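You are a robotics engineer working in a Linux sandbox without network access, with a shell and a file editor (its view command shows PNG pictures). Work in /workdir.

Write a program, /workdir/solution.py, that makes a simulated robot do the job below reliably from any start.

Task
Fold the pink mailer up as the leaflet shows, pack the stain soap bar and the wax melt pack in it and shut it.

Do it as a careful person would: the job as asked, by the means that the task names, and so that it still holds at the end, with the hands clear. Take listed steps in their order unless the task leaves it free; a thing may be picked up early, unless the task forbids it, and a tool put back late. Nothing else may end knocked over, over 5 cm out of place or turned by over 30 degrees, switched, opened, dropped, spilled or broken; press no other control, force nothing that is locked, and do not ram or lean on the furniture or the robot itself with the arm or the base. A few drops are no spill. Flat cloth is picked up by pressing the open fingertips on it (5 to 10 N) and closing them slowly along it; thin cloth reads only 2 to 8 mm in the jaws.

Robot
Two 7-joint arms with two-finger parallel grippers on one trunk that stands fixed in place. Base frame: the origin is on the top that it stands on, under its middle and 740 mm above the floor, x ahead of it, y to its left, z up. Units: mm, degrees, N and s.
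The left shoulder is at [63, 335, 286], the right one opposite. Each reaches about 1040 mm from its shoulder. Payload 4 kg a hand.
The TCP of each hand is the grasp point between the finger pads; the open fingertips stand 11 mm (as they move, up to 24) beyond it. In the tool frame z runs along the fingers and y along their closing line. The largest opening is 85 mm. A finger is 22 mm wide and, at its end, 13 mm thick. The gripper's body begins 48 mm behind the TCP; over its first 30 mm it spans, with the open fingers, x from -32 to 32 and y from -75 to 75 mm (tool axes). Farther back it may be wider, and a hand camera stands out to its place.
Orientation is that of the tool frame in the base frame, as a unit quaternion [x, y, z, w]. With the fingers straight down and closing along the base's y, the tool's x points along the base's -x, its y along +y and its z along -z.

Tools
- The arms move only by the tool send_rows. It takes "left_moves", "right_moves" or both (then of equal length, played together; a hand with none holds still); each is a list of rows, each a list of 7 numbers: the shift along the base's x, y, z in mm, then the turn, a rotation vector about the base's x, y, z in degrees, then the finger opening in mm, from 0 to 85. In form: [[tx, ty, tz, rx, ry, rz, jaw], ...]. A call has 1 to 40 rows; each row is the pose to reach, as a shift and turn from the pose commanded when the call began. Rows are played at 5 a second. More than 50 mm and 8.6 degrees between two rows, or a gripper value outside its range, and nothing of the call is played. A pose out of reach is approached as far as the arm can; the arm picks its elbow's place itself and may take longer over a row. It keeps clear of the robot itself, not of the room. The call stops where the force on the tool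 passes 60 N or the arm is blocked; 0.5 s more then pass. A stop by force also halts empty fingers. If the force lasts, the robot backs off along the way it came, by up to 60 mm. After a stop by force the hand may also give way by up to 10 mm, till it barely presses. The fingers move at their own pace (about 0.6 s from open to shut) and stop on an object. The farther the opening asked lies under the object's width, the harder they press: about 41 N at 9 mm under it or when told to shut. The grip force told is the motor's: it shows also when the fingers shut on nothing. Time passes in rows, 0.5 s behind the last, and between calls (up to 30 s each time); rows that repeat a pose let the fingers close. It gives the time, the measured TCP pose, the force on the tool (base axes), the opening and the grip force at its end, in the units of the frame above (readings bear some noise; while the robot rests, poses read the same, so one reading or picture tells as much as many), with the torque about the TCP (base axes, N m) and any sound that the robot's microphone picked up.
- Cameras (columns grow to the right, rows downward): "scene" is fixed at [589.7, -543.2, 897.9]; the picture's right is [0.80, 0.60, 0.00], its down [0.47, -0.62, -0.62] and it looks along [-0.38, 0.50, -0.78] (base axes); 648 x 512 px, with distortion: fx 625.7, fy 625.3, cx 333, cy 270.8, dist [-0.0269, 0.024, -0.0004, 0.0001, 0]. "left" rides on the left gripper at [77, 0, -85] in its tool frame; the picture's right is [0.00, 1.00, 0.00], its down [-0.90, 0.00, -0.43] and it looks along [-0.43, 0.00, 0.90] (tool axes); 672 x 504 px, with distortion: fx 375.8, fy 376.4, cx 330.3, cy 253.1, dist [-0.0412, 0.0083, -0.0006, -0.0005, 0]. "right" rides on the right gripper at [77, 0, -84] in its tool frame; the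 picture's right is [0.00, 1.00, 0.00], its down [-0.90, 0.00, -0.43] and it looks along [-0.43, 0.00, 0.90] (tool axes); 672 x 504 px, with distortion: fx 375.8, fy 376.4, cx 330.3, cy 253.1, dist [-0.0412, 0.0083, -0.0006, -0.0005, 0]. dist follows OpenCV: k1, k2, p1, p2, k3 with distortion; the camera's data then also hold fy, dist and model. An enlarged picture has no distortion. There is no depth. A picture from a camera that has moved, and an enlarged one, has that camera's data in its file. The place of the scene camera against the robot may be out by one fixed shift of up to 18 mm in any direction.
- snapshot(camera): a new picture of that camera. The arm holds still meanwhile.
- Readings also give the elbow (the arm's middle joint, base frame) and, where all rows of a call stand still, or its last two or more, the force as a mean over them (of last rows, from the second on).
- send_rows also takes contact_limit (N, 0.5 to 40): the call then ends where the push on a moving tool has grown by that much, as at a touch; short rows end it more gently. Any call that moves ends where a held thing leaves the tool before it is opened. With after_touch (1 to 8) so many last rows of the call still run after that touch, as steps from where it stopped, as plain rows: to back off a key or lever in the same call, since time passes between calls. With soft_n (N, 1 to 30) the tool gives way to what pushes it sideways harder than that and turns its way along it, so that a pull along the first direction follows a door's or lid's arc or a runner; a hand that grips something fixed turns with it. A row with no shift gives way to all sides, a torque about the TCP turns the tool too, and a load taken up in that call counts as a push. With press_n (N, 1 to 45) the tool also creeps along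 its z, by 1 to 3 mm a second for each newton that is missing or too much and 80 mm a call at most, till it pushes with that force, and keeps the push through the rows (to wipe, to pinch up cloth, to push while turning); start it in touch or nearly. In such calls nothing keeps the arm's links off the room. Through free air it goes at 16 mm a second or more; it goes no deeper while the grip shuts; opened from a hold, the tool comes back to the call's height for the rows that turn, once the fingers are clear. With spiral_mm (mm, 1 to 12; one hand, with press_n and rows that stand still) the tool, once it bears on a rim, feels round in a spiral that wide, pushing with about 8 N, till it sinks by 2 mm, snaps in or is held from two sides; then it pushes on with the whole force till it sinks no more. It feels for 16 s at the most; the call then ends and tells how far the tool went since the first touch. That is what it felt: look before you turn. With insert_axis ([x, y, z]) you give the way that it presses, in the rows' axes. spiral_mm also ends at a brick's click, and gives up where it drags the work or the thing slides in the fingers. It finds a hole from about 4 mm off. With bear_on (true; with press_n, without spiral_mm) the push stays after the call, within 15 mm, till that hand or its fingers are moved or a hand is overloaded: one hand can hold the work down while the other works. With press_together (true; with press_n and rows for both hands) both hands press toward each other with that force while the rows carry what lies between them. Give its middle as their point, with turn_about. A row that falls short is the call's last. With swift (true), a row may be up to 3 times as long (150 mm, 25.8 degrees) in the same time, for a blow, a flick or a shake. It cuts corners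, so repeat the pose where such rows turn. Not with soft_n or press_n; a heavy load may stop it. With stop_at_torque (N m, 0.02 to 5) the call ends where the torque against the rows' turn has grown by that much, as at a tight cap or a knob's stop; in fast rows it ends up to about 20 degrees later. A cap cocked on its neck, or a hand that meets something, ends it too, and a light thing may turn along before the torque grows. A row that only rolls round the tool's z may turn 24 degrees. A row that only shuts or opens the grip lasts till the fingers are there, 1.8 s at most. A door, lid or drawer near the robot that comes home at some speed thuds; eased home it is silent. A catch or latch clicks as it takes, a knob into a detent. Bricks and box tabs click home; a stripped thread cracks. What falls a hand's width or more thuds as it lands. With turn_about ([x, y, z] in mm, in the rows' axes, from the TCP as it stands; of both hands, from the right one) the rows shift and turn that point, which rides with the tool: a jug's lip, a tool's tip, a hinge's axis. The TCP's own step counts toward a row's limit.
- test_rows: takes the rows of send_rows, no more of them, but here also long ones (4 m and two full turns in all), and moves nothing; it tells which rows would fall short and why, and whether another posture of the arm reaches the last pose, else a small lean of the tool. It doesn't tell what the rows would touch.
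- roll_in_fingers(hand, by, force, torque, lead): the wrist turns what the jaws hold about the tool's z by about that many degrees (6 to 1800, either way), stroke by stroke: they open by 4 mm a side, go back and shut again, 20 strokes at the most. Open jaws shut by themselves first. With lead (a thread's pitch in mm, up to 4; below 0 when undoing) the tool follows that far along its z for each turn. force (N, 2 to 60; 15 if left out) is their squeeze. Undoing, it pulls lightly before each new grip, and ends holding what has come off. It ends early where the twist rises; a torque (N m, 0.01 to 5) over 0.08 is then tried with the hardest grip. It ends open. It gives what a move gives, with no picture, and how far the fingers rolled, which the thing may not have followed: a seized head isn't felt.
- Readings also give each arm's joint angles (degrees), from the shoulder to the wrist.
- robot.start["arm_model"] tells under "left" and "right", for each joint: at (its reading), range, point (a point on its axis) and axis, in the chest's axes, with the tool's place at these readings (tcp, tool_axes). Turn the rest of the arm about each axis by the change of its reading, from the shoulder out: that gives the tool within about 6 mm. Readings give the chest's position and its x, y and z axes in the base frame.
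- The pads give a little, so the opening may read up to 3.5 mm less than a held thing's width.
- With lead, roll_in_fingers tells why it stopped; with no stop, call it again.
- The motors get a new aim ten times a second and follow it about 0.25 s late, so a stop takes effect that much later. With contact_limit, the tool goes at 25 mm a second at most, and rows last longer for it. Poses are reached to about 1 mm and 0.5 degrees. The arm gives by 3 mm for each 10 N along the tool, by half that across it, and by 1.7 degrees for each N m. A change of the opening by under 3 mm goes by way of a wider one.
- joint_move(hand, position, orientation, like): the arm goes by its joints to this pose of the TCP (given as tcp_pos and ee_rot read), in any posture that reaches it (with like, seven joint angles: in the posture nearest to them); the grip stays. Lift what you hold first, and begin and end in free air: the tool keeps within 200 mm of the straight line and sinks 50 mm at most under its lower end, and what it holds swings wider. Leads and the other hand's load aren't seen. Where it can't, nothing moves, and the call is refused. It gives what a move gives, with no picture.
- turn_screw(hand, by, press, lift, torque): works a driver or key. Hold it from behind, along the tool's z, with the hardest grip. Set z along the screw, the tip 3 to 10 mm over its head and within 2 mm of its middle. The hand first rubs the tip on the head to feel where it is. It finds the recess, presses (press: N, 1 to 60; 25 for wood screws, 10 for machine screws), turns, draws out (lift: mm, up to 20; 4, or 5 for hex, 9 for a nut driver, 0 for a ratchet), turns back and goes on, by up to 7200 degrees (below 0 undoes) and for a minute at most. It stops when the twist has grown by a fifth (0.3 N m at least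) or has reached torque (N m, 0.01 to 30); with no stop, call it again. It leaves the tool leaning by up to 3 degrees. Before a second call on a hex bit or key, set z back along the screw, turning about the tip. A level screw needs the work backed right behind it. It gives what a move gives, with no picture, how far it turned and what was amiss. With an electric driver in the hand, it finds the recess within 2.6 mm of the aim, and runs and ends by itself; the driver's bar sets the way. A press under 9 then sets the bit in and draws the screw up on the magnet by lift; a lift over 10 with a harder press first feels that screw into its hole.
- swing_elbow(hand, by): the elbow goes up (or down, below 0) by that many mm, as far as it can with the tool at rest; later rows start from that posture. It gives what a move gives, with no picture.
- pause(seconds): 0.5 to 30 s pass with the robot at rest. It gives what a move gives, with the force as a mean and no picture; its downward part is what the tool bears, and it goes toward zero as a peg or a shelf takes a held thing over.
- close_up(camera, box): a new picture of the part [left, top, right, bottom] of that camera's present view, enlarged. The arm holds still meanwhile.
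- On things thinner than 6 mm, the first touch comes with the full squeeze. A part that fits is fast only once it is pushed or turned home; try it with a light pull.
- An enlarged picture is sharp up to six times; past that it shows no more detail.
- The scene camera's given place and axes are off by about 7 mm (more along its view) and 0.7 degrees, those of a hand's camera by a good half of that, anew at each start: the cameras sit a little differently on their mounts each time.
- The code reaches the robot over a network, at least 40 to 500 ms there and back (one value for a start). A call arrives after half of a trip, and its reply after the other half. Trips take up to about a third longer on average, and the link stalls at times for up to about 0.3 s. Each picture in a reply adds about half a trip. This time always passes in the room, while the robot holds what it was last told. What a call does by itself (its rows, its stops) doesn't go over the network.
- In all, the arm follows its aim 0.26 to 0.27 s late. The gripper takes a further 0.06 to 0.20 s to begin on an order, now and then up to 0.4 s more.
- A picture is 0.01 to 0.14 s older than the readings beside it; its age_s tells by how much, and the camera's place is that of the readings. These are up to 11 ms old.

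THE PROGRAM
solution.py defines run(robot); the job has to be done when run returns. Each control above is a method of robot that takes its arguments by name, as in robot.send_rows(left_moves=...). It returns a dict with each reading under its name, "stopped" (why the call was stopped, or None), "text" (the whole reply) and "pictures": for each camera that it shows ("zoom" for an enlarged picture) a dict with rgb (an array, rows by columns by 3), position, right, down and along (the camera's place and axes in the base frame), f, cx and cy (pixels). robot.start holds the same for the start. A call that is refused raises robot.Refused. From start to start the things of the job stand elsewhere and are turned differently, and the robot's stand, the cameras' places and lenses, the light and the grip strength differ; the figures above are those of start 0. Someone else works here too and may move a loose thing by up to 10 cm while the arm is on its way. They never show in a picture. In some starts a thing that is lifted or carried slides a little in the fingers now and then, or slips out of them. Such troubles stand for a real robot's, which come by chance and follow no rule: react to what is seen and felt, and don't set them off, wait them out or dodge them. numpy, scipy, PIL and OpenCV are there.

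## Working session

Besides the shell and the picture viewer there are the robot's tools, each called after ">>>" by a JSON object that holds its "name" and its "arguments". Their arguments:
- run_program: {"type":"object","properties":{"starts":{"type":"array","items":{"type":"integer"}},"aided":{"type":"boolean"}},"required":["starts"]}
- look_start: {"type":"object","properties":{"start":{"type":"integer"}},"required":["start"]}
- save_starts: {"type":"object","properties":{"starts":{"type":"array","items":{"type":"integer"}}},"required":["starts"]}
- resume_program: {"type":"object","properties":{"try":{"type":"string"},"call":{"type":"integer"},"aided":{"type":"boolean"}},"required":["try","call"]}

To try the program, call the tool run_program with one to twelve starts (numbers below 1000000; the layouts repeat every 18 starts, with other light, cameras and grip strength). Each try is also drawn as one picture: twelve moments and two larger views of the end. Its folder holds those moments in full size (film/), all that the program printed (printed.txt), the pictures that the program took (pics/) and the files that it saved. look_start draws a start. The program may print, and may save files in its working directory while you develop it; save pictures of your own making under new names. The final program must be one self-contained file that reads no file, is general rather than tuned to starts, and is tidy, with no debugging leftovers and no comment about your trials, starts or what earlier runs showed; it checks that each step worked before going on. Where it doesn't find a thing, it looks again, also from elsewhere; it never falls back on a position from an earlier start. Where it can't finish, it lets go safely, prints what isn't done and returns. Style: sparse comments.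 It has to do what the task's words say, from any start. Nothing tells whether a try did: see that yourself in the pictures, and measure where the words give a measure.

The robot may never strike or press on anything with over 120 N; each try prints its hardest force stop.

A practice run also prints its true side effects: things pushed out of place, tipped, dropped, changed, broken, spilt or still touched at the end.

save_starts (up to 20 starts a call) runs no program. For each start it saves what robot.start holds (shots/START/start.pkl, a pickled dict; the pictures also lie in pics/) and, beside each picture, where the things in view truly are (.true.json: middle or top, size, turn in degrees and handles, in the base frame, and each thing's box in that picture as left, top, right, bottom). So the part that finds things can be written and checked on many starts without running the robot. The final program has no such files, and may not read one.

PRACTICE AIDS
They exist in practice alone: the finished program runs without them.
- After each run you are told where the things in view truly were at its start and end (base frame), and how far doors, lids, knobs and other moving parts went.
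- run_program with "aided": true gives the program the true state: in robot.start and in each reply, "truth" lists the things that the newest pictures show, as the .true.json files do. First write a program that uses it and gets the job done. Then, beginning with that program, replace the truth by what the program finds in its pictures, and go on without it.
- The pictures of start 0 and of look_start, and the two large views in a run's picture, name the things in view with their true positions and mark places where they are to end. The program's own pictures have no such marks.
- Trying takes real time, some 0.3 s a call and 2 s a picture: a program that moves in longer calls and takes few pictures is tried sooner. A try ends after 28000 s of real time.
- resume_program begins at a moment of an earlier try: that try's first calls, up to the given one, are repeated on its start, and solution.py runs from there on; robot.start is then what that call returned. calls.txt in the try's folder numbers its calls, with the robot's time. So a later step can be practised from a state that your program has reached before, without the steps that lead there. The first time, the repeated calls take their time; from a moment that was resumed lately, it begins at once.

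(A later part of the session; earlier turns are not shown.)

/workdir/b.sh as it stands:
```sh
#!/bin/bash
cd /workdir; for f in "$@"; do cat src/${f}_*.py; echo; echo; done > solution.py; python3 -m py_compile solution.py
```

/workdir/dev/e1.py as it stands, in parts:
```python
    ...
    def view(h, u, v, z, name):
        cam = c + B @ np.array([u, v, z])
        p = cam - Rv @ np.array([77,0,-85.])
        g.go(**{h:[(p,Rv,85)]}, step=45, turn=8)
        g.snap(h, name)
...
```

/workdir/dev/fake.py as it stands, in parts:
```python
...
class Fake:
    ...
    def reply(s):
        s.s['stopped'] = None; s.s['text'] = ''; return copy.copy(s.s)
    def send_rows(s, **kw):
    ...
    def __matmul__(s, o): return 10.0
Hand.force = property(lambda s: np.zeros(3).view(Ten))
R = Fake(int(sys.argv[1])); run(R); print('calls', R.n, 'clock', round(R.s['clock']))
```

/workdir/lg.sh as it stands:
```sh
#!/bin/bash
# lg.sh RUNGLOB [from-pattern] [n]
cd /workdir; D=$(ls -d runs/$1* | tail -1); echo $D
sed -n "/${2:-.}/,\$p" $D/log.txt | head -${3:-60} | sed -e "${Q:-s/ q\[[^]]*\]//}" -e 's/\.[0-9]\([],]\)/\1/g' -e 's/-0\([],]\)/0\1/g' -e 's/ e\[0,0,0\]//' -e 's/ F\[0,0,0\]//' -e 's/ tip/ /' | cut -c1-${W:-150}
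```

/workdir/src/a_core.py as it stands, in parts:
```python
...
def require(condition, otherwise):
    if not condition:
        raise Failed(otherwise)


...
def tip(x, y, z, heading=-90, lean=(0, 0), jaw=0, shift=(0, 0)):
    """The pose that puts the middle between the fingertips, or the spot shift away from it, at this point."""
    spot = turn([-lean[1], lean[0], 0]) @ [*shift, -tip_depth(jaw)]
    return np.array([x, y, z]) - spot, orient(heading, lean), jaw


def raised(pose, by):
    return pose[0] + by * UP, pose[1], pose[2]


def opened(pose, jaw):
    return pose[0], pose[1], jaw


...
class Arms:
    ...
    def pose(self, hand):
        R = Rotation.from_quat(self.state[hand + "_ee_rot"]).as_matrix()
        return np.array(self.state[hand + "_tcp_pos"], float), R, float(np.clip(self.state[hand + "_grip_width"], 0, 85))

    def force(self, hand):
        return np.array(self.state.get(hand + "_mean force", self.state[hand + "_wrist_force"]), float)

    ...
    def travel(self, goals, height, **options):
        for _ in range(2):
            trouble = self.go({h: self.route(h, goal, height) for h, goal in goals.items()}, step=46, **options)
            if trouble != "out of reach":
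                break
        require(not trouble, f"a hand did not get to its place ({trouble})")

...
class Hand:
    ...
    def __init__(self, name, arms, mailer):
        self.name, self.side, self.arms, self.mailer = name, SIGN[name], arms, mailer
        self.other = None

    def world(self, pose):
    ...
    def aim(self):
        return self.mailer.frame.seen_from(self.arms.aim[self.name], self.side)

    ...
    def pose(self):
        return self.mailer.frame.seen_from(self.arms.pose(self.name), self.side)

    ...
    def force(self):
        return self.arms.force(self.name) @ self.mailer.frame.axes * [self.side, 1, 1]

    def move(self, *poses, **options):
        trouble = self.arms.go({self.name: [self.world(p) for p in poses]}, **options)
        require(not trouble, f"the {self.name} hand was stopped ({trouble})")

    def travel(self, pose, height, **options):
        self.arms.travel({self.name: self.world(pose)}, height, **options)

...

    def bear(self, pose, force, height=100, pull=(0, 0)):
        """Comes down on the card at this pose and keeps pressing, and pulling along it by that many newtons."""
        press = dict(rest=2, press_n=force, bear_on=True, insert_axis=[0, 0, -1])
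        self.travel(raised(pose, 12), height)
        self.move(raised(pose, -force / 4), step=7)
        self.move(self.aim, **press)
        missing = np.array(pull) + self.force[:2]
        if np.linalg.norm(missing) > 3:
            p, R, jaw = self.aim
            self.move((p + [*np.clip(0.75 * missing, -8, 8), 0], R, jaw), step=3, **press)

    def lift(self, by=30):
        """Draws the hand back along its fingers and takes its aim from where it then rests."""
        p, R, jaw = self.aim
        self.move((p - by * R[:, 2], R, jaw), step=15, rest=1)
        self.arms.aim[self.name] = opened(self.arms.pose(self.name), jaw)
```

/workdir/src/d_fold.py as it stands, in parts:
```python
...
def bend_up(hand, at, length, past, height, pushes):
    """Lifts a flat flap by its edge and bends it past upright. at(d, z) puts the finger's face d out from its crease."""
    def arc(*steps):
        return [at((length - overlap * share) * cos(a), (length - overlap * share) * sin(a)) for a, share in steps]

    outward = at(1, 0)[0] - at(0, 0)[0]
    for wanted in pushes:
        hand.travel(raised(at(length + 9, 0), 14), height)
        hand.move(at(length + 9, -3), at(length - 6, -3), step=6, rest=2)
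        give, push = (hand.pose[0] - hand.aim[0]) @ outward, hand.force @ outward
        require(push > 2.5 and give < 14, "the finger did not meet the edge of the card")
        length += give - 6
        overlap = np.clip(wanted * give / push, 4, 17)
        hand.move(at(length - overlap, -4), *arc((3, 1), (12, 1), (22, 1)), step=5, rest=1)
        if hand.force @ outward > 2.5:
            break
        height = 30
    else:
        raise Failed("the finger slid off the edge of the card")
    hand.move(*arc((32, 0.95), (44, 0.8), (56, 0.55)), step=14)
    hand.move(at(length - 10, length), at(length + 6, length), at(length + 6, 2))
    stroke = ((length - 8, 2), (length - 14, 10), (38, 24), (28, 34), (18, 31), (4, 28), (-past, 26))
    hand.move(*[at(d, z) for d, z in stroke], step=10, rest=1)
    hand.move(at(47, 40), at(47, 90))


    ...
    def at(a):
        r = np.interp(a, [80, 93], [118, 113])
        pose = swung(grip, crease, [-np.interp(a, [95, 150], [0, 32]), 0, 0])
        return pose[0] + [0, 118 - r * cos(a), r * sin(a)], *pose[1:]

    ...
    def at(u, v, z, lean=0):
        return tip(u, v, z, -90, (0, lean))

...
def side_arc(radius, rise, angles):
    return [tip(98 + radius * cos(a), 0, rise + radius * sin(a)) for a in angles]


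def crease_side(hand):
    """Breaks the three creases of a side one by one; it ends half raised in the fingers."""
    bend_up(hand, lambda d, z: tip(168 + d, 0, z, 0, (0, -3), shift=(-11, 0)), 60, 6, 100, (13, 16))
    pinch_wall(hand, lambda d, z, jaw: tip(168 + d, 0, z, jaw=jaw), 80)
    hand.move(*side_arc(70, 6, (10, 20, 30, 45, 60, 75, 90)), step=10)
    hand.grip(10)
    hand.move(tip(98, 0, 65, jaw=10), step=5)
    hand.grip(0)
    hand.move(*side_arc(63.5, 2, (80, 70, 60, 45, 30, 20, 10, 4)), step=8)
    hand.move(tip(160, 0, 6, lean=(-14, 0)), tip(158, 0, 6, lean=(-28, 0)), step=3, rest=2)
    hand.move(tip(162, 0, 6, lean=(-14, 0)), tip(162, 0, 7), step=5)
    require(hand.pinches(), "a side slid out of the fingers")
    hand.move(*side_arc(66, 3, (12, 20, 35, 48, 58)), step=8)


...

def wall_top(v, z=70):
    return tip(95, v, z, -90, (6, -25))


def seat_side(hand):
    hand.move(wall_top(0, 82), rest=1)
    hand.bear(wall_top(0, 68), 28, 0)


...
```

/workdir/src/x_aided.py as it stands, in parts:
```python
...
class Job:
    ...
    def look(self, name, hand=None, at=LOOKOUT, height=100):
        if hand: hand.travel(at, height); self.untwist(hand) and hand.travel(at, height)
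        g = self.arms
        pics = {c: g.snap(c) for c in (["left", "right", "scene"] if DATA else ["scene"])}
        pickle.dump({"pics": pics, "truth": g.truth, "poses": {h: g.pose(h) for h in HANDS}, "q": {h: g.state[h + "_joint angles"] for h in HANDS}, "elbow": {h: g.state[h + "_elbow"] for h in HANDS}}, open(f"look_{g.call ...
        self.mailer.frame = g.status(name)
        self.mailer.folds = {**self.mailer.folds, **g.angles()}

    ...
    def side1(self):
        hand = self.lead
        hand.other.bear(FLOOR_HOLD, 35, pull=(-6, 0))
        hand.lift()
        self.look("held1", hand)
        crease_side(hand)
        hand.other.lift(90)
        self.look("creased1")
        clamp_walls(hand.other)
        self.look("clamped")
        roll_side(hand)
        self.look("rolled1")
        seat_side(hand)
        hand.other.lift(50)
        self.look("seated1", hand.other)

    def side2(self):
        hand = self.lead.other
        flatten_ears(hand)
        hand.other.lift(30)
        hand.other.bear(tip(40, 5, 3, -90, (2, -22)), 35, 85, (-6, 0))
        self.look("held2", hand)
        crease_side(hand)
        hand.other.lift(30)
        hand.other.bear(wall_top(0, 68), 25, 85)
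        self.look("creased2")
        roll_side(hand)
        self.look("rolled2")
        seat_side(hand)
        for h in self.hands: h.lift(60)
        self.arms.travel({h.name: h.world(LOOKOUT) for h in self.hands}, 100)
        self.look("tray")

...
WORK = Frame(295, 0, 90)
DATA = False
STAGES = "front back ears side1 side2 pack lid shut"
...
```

```bash
cd /workdir && grep -v '^#' runs/071_start9/log.txt | cut -c1-120 | sed 's/\. / /g; s/  */ /g'
```

```text
 == start #1 [228.8, 3.8] 75.0 tilt 0
UNTWIST left [-70.0, -11.1, -87.3, 122.6, -13.0, 58.7, 4.6] [-9.1, -4.2, -4.2, 100.0, -0.4, 84.2, 4.9]
 == #5 [228.8, 3.8] 75.0 tilt 0
v27 53 -4 push [ 2 -14 4.] give [ 0.3 -9.5 4.3] holder [ 1 8 36.] [1.1 1.7 2.3] -0.0 
v27 50 -4 push [ 2 -18 2.] give [ 0.5 -12 4.1] holder [-0 9 36.] [1.2 1.8 2.3] 0.0 
v27 50 -2 push [ 2 -17 0.] give [ 1.2 -11.7 3.2] holder [ 0 9 35.] [1.1 2.1 2.3] 0.8 
v27 50 0 push [ 2 -17 -0.] give [ 1.3 -11.4 2.9] holder [-1 10 36.] [1.1 2.2 2.3] 2.4 
v27 50 2 push [ 3 -17 -1.] give [ 1.4 -11.3 2.1] holder [ 0 10 36.] [1.1 2.2 2.3] 3.7 
v27 50 4 push [ 3 -17 -1.] give [ 1.3 -10.8 2.9] holder [ 1 9 35.] [1.1 2.3 2.3] 6.1 
v27 50 6 push [ 3 -15 -0.] give [ 1.4 -10.5 2.7] holder [ 0 9 37.] [1.1 2.3 2.3] 7.8 
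v27 50 8 push [ 2 -16 -1.] give [ 1.3 -10.1 2.8] holder [-0 9 37.] [1.2 2.3 2.3] 9.7 
 == #22 [230.0, 0.0] 75.3 tilt 0
v27 53 -4 push [ 1 -12 4.] give [ 0.2 -9.4 4 ] holder [-2 10 37.] [-0 0.6 2.3] 0.0 
v27 50 -4 push [ 1 -18 2.] give [ 0.5 -12.1 4.1] holder [-3 10 37.] [-0 0.6 2.3] 0.0 
v27 50 -2 push [ 1 -18 -1.] give [ 0.8 -11.7 3.1] holder [-3 11 36.] [0.1 0.9 2.3] 0.9 
v27 50 0 push [ 1 -17 -0.] give [ 0.9 -11.4 3.6] holder [-2 12 36.] [0.1 1 2.3] 3.0 
v27 50 2 push [ 3 -17 -1.] give [ 0.9 -11.2 2.4] holder [-2 12 36.] [0.1 1 2.3] 3.9 
v27 50 4 push [ 3 -17 -1.] give [ 1 -11 2.] holder [-3 11 36.] [0.1 1.1 2.3] 5.5 
v27 50 6 push [ 3 -16 -0.] give [ 1 -10.6 2.7] holder [-2 12 36.] [0.2 1 2.3] 7.8 
v27 50 8 push [ 3 -16 -1.] give [ 1 -10.5 2.5] holder [-3 12 36.] [0.2 1 2.3] 9.4 
 == #39 [231.8, -5.4] 75.8 tilt 0
v0 53 -4 push [ 1 -11 4.] give [-0.7 -9.5 4 ] holder [-1 8 34.] [ 1.6 -0.3 2.6] 0.0 
v0 50 -4 push [ 1 -16 2.] give [ -0.7 -12.3 4.1] holder [-2 8 33.] [ 1.6 -0.3 2.6] 0.1 
v0 50 -2 push [ -0 -16 -1.] give [ -0 -11.5 2.8] holder [-1 9 34.] [1.7 0.1 2.7] 0.6 
v0 50 0 push [ 2 -16 -0.] give [ 0.1 -11.1 2.6] holder [-2 9 34.] [1.7 0.2 2.7] 2.0 
v0 50 2 push [ 1 -16 -1.] give [ 0 -10.6 3.1] holder [-1 9 34.] [1.8 0.3 2.7] 4.4 
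v0 50 4 push [ 0 -15 -1.] give [ -0 -10.7 3 ] holder [-1 9 34.] [1.8 0.3 2.7] 6.3 
v0 50 6 push [ -0 -15 -1.] give [ 0.2 -10.2 2.7] holder [-2 9 34.] [1.8 0.4 2.7] 7.8 
v0 50 8 push [ 1 -14 -0.] give [ 0.4 -9.8 2.3] holder [-1 9 34.] [1.8 0.4 2.7] 9.5 
 == #56 [232.0, -9.8] 76.1 tilt 0
v0 53 -4 push [ -1 -13 3.] give [-0.5 -9.5 4.1] holder [-0 10 27.] [0.2 0.1 2.6] 0.0 
v0 50 -4 push [ 1 -17 2.] give [ -0.4 -12.2 4.2] holder [ 0 10 27.] [0.3 0.2 2.6] 0.0 
v0 50 -2 push [ 2 -14 -1.] give [ 0.6 -9.5 3 ] holder [ 2 8 29.] [ 0.7 -0.3 2.6] 0.6 
v0 50 0 push [ 0 -14 -0.] give [ 0.6 -9.5 3.2] holder [ 2 10 30.] [ 0.7 -0.2 2.6] 2.6 
v0 50 2 push [ 3 -15 -0.] give [ 0.8 -9.4 2.3] holder [ 1 9 29.] [ 0.6 -0.2 2.6] 3.5 
v0 50 4 push [ 2 -15 -0.] give [ 0.9 -9 2.7] holder [ 1 9 30.] [ 0.6 -0.2 2.6] 5.7 
v0 50 6 push [ 2 -13 -1.] give [ 0.9 -8.7 2.1] holder [ 2 9 29.] [ 0.6 -0.2 2.6] 7.1 
v0 50 8 push [ 0 -14 -1.] give [ 0.9 -8.5 1.9] holder [ 1 9 29.] [ 0.6 -0.2 2.6] 8.8 
 == #73 [231.6, -12.8] 76.8 tilt 0
```

```bash
cd /workdir
python3 - <<'E'
p='src/a_core.py'; s=open(p).read()
a=s.index('    def bear(')
s=s[:a]+'''    def bear(self, pose, force, height=100, pull=(0, 0)):
        """Comes down on the card at this pose and keeps pressing, and pulling along it by that many newtons."""
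        press = dict(rest=2, press_n=force, bear_on=True, insert_axis=[0, 0, -1])
        self.travel(raised(pose, 12), height)
        self.move(raised(pose, -force / 4), step=7, rest=1)
        require(self.force[2] > 5, f"the {self.name} hand missed what it was to hold down")
        self.move(self.aim, **press)
        missing = np.array(pull) + self.force[:2]
        if np.linalg.norm(missing) > 3:
            p, R, jaw = self.aim
            self.strain = np.array([*np.clip(0.75 * missing, -8, 8), 0])
            self.move((p + self.strain, R, jaw), step=3, **press)

    def lift(self, by=30):
        """Ends a hold and takes the hand's aim from where it then rests."""
        p, R, jaw = self.aim
        slack, self.strain = (p - self.strain, R, jaw), np.zeros(3)
        self.move(slack, raised(slack, 12), raised(slack, 14 + by), step=20, rest=1)
        self.arms.aim[self.name] = opened(self.arms.pose(self.name), jaw)
'''
s=s.replace("        self.other = None\n","        self.other, self.strain = None, np.zeros(3)\n")
open(p,'w').write(s)
p='src/d_fold.py'; s=open(p).read()
s=s.replace("hand.move(at(length - overlap, -4), *arc((3, 1), (12, 1), (22, 1)), step=5, rest=1)","hand.move(at(length - 0.7 * overlap, -3), *arc((0, 0.7), (3, 0.75), (8, 0.88), (14, 1), (22, 1)), step=6, rest=1)")
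a=s.index("    hand.move(*side_arc(66, 3, (12, 20, 35, 48, 58))"); b=s.index("def wall_top")
s=s[:a]+'''    hand.move(*side_arc(64, 2, (12, 20, 35, 48, 56)), step=8)


def free_side(hand):
    hand.move(*side_arc(66, 3, (68, 80, 90)), step=8)
    hand.move(tip(98, 0, 70, jaw=25), rest=1)
    hand.move(tip(104, 0, 100, jaw=35), tip(110, 0, 145, jaw=35), tip(215, 0, 135, -90, (20, -5), 55))


def roll_side(hand):
    """Rolls a creased side over the ears between the open fingers and draws its tabs into their slots."""
    def outer_finger(u, z, jaw, lean=0):
        return tip(u, 0, z, -90, (lean, -lean / 4), jaw, (jaw / 2, 0))

    hand.move(outer_finger(240, 120, 55, 20), outer_finger(235, 44, 55, 35))
    hand.move(*[outer_finger(u, z, 55, 35) for u, z in ((170, 42), (137, 42), (124, 49), (111, 54), (101, 55))], step=12)
    hand.move(*[outer_finger(100.5, *row) for row in ((55, 50, 20), (55, 48, 10), (52, 46), (42, 42), (30, 37), (20, 35), (17, 33))], step=6)
    hand.move(tip(88, 0, 17, jaw=24), tip(91, 0, 17, jaw=12), tip(94, 0, 17), step=2, rest=3)
    hand.arms.heard = ""
    for z, jaw in ((7, 0), (2, 0), (2, 5)):
        if "click" not in hand.arms.heard and (jaw or hand.force[2] < 34):
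            hand.move(opened(tip(94, 0, z), jaw), step=3, rest=2)
    hand.move(tip(94, 0, 8, jaw=26), rest=1)
    hand.move(tip(94, 0, 85, jaw=26))
    return "click" in hand.arms.heard


'''+s[b:]
s=s.replace("hand.move(wall_top(0, 82), rest=1)\n    hand.bear(wall_top(0, 68), 28, 0)","hand.bear(wall_top(0, 68), 32, 85)")
open(p,'w').write(s)
p='src/x_aided.py'; s=open(p).read()
s=s.replace('''        roll_side(hand)
        self.look("rolled1")''','''        free_side(hand)
        require(roll_side(hand) or roll_side(hand), "no click")
        self.look("rolled1")''')
s=s.replace('''        hand.other.lift(30)
        hand.other.bear(wall_top(0, 68), 25, 85)
        self.look("creased2")
        roll_side(hand)''','''        free_side(hand)
        hand.other.lift(30)
        self.look("creased2")
        hand.other.bear(wall_top(0, 68), 25, 85)
        require(roll_side(hand) or roll_side(hand), "no click")''').replace("DATA = False","DATA = True")
open(p,'w').write(s)
E
python3 - <<'E'
p='/workdir/dev/fake.py'; s=open(p).read()
s=s.replace("np.zeros(3).view(Ten)","np.array([0,0,10.]).view(Ten)").replace("s.s['text'] = ''","s.s['text'] = 'heard: click'")
open(p,'w').write(s)
E
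./b.sh a d w x; python3 dev/fake.py 10 | tail -5
```

```text
call 18 right leeway -15 d 286 [ -79.  -17. -179.] go travel
call 22 right leeway -9 d 284 [-76. -17. 177.] go move
call 23 right leeway -11 d 279 [-85. -13. 177.] go travel
calls 228 clock 477
```

>>> {"name": "run_program", "arguments": {"starts": [0,9,10], "aided": true}}

```text
start 0: the program ran to its end; ended at 421 s after 268 calls; force stops 0; side effects: gift box flap is still touched; gift box right dust is still touched; picture: runs/072_start0/film.png
truly, at the start (base frame, mm): pink mailer middle [222.0, -108.0, 2.0], turned 119.0 degrees; stain soap bar middle [91.0, 199.0, 10.0], turned 8.0 degrees; pink mailer inside top [218.0, -110.0, 3.0], turned 119.0 degrees; wax melt pack middle [199.0, -401.0, 10.0], turned 131.0 degrees; pink mailer left front ear middle [358.0, -171.0, 2.0], turned to -0.0 degrees (shut 90.0, open 0.0); pink mailer front wall middle [301.0, -65.0, 2.0], turned to 0.0 degrees (shut 90.0, open 0.0); pink mailer left inner wall middle [318.0, -283.0, 2.0], turned to 0.0 degrees (shut 90.0, open 0.0); pink mailer right front ear middle [241.0, 41.0, 2.0], turned to -0.0 degrees (shut 90.0, open 0.0); pink mailer left outer wall middle [284.0, -222.0, 2.0], turned to -0.0 degrees (shut 90.0, open 0.0); pink mailer left wall top middle [301.0, -253.0, 2.0], turned to 0.0 degrees (shut 90.0, open 0.0)
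truly, at the end (base frame, mm): pink mailer middle [124.0, 90.0, 53.0], turned 46.0 degrees; pink mailer inside top [122.0, 92.0, 50.0], turned 46.0 degrees; wax melt pack middle [199.0, -401.0, 10.0], turned 131.0 degrees; pink mailer right wall top middle [150.0, 197.0, 82.0], turned to 88.5 degrees (shut 90.0, open 0.0); pink mailer front wall middle [125.0, 89.0, 123.0], turned to 84.2 degrees (shut 90.0, open 0.0); pink mailer right front ear middle [181.0, 167.0, 100.0], turned to 89.5 degrees (shut 90.0, open 0.0); pink mailer tuck flap middle [-25.0, 234.0, 100.0], turned to 0.9 degrees (shut 90.0, open 0.0); pink mailer right lid wing middle [106.0, 259.0, 62.0], turned to 20.7 degrees (shut 90.0, open 0.0); pink mailer lid middle [27.0, 183.0, 55.0], turned to 10.1 degrees (shut 90.0, open 0.0); pink mailer right inner wall middle [167.0, 175.0, 68.0], turned to 90.9 degrees (shut 90.0, open 0.0); pink mailer right outer wall middle [172.0, 180.0, 68.0], turned to 89.5 degrees (shut 90.0, open 0.0); pink mailer left wall top middle [18.0, 60.0, 82.0], turned to 88.3 degrees (shut 90.0, open 0.0); pink mailer left front ear middle [49.0, 30.0, 100.0], turned to 89.5 degrees (shut 90.0, open 0.0); pink mailer back wall middle [83.0, 129.0, 13.0], turned to 84.2 degrees (shut 90.0, open 0.0); pink mailer left inner wall middle [40.0, 44.0, 68.0], turned to 91.0 degrees (shut 90.0, open 0.0); pink mailer left outer wall middle [35.0, 38.0, 68.0], turned to 89.5 degrees (shut 90.0, open 0.0)
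truly, parts that move: pink mailer left front ear turns from 90 (shut) to 0 (open) degrees: -0 at the start, -9.3 to 172 on the way, 89.5 at the end; pink mailer front wall turns from 90 (shut) to 0 (open) degrees: 0 at the start, -0.4 to 142.7 on the way, 84.2 at the end; pink mailer left inner wall turns from 90 (shut) to 0 (open) degrees: 0 at the start, -2.4 to 110.6 on the way, 91 at the end; pink mailer right front ear turns from 90 (shut) to 0 (open) degrees: -0 at the start, -9.3 to 133.9 on the way, 89.5 at the end; pink mailer left outer wall turns from 90 (shut) to 0 (open) degrees: -0 at the start, -0.3 to 90.4 on the way, 89.5 at the end; pink mailer left wall top turns from 90 (shut) to 0 (open) degrees: 0 at the start, -3 to 93.1 on the way, 88.3 at the end; pink mailer right inner wall turns from 90 (shut) to 0 (open) degrees: 0 at the start, -7.2 to 110.2 on the way, 90.9 at the end; pink mailer right wall top turns from 90 (shut) to 0 (open) degrees: 0 at the start, -2.7 to 94.9 on the way, 88.5 at the end
FAILED lid a hand did not get to its place (out of reach)

start 9: the program ran to its end; ended at 605 s after 330 calls; force stops 0; side effects: none; picture: runs/072_start9/film.png
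truly, at the start (base frame, mm): pink mailer middle [229.0, 4.0, 2.0], turned 75.0 degrees; stain soap bar middle [178.0, 354.0, 10.0], turned -17.0 degrees; wax melt pack middle [69.0, -220.0, 10.0], turned -32.0 degrees; pink mailer left front ear middle [283.0, -136.0, 2.0], turned to -0.0 degrees (shut 90.0, open 0.0); pink mailer front wall middle [316.0, -20.0, 2.0], turned to 0.0 degrees (shut 90.0, open 0.0); pink mailer right inner wall middle [281.0, 196.0, 2.0], turned to 0.0 degrees (shut 90.0, open 0.0); pink mailer right wall top middle [272.0, 163.0, 2.0], turned to 0.0 degrees (shut 90.0, open 0.0); pink mailer right front ear middle [346.0, 97.0, 2.0], turned to -0.0 degrees (shut 90.0, open 0.0); pink mailer left outer wall middle [195.0, -122.0, 2.0], turned to -0.0 degrees (shut 90.0, open 0.0); pink mailer left wall top middle [186.0, -155.0, 2.0], turned to 0.0 degrees (shut 90.0, open 0.0); pink mailer left inner wall middle [177.0, -188.0, 2.0], turned to 0.0 degrees (shut 90.0, open 0.0); pink mailer right outer wall middle [263.0, 129.0, 2.0], turned to -0.0 degrees (shut 90.0, open 0.0)
truly, at the end (base frame, mm): pink mailer middle [302.0, -10.0, 2.0], turned 93.0 degrees; pink mailer left wall top middle [307.0, -105.0, 64.0], turned to 93.2 degrees (shut 90.0, open 0.0); pink mailer right wall top middle [297.0, 85.0, 64.0], turned to 93.7 degrees (shut 90.0, open 0.0); pink mailer left front ear middle [343.0, -103.0, 34.0], turned to 89.5 degrees (shut 90.0, open 0.0); pink mailer left outer wall middle [308.0, -108.0, 33.0], turned to 89.6 degrees (shut 90.0, open 0.0); pink mailer right outer wall middle [297.0, 89.0, 33.0], turned to 89.6 degrees (shut 90.0, open 0.0); pink mailer right front ear middle [332.0, 87.0, 34.0],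 turned to 89.5 degrees (shut 90.0, open 0.0); pink mailer left lid wing middle [306.0, -97.0, 39.0], turned to 89.0 degrees (shut 90.0, open 0.0); pink mailer right lid wing middle [297.0, 77.0, 39.0], turned to 89.0 degrees (shut 90.0, open 0.0); pink mailer left inner wall middle [307.0, -101.0, 33.0], turned to 86.1 degrees (shut 90.0, open 0.0); pink mailer right inner wall middle [297.0, 81.0, 33.0], turned to 85.6 degrees (shut 90.0, open 0.0); pink mailer lid middle [302.0, -10.0, 62.0], turned to 91.1 degrees (shut 90.0, open 0.0); pink mailer front wall middle [364.0, -6.0, 33.0], turned to 85.0 degrees (shut 90.0, open 0.0); pink mailer tuck flap middle [359.0, -7.0, 32.0], turned to 88.4 degrees (shut 90.0, open 0.0); pink mailer back wall middle [244.0, -13.0, 33.0], turned to 91.2 degrees (shut 90.0, open 0.0)
truly, parts that move: pink mailer left front ear turns from 90 (shut) to 0 (open) degrees: -0 at the start, -9.3 to 172 on the way, 89.5 at the end; pink mailer front wall turns from 90 (shut) to 0 (open) degrees: 0 at the start, 0 to 142.6 on the way, 85 at the end; pink mailer right inner wall turns from 90 (shut) to 0 (open) degrees: 0 at the start, 0 to 109.4 on the way, 85.6 at the end; pink mailer right wall top turns from 90 (shut) to 0 (open) degrees: 0 at the start, -2.9 to 99.3 on the way, 93.7 at the end; pink mailer right front ear turns from 90 (shut) to 0 (open) degrees: -0 at the start, -9.2 to 134.2 on the way, 89.5 at the end; pink mailer left outer wall turns from 90 (shut) to 0 (open) degrees: -0 at the start, -0.3 to 90.4 on the way, 89.6 at the end; pink mailer left wall top turns from 90 (shut) to 0 (open) degrees: 0 at the start, -2.9 to 94.3 on the way, 93.2 at the end; pink mailer left inner wall turns from 90 (shut) to 0 (open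) degrees: 0 at the start, -0.2 to 111 on the way, 86.1 at the end

start 10: the program ran to its end; ended at 490 s after 256 calls; force stops 0; side effects: gift box left dust is still touched; gift box left side is still touched; gift box left roll is still touched; gift box left inner is still touched; wax melts is still touched; picture: runs/072_start10/film.png
truly, at the start (base frame, mm): pink mailer middle [214.0, 93.0, 2.0], turned 112.0 degrees; stain soap bar middle [166.0, 394.0, 10.0], turned -157.0 degrees; pink mailer inside top [210.0, 92.0, 3.0], turned 112.0 degrees; wax melt pack middle [89.0, -202.0, 10.0], turned -3.0 degrees; pink mailer left front ear middle [343.0, 15.0, 2.0], turned to -0.0 degrees (shut 90.0, open 0.0); pink mailer front wall middle [298.0, 128.0, 2.0], turned to 0.0 degrees (shut 90.0, open 0.0); pink mailer left outer wall middle [264.0, -27.0, 2.0], turned to -0.0 degrees (shut 90.0, open 0.0); pink mailer left wall top middle [277.0, -59.0, 2.0], turned to 0.0 degrees (shut 90.0, open 0.0); pink mailer left inner wall middle [290.0, -91.0, 2.0], turned to 0.0 degrees (shut 90.0, open 0.0); pink mailer left back ear middle [178.0, -53.0, 2.0], turned to 0.0 degrees (shut 90.0, open 0.0); pink mailer right front ear middle [250.0, 239.0, 2.0], turned to -0.0 degrees (shut 90.0, open 0.0); pink mailer back wall middle [130.0, 59.0, 2.0], turned to -0.0 degrees (shut 90.0, open 0.0); pink mailer right outer wall middle [165.0, 213.0, 2.0], turned to -0.0 degrees (shut 90.0, open 0.0); pink mailer right wall top middle [151.0, 246.0, 2.0], turned to 0.0 degrees (shut 90.0, open 0.0); pink mailer left lid wing middle [90.0, -77.0, 2.0], turned to 0.0 degrees (shut 90.0, open 0.0)
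truly, at the end (base frame, mm): pink mailer middle [264.0, 215.0, 106.0], turned 85.0 degrees; stain soap bar middle [258.0, 251.0, 115.0], turned 177.0 degrees; pink mailer inside top [259.0, 216.0, 107.0], turned 85.0 degrees; wax melt pack middle [199.0, 96.0, 121.0], turned -5.0 degrees; pink mailer left outer wall middle [253.0, 119.0, 144.0], turned to 89.6 degrees (shut 90.0, open 0.0); pink mailer left inner wall middle [253.0, 126.0, 143.0], turned to 87.8 degrees (shut 90.0, open 0.0); pink mailer left wall top middle [250.0, 125.0, 174.0], turned to 92.6 degrees (shut 90.0, open 0.0); pink mailer left lid wing middle [173.0, 119.0, 226.0], turned to -1.3 degrees (shut 90.0, open 0.0); pink mailer back wall middle [200.0, 222.0, 132.0], turned to 85.0 degrees (shut 90.0, open 0.0); pink mailer front wall middle [322.0, 212.0, 143.0], turned to 85.1 degrees (shut 90.0, open 0.0); pink mailer lid middle [183.0, 229.0, 219.0], turned to -1.4 degrees (shut 90.0, open 0.0); pink mailer tuck flap middle [166.0, 235.0, 302.0], turned to 0.0 degrees (shut 90.0, open 0.0); pink mailer right inner wall middle [269.0, 308.0, 133.0], turned to 85.9 degrees (shut 90.0, open 0.0); pink mailer right back ear middle [234.0, 315.0, 130.0], turned to 89.5 degrees (shut 90.0, open 0.0); leaflet middle [-199.0, -3.0, 133.0], turned 91.0 degrees
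truly, parts that move: pink mailer left front ear turns from 90 (shut) to 0 (open) degrees: -0 at the start, -10.2 to 172 on the way, 89.5 at the end; pink mailer front wall turns from 90 (shut) to 0 (open) degrees: 0 at the start, -0.5 to 143.1 on the way, 85.1 at the end; pink mailer left outer wall turns from 90 (shut) to 0 (open) degrees: -0 at the start, -0.3 to 90.5 on the way, 89.6 at the end; pink mailer left wall top turns from 90 (shut) to 0 (open) degrees: 0 at the start, -2.3 to 93.7 on the way, 92.6 at the end; pink mailer left inner wall turns from 90 (shut) to 0 (open) degrees: 0 at the start, -20.1 to 109 on the way, 87.8 at the end; pink mailer left back ear turns from 90 (shut) to 0 (open) degrees: 0 at the start, -11.6 to 172 on the way, 89.5 at the end; pink mailer right front ear turns from 90 (shut) to 0 (open) degrees: -0 at the start, -10.2 to 134.1 on the way, 89.5 at the end; pink mailer back wall turns from 90 (shut) to 0 (open) degrees: -0 at the start, -0.5 to 143 on the way, 85 at the end
FAILED lid the right hand missed what it was to hold down
```

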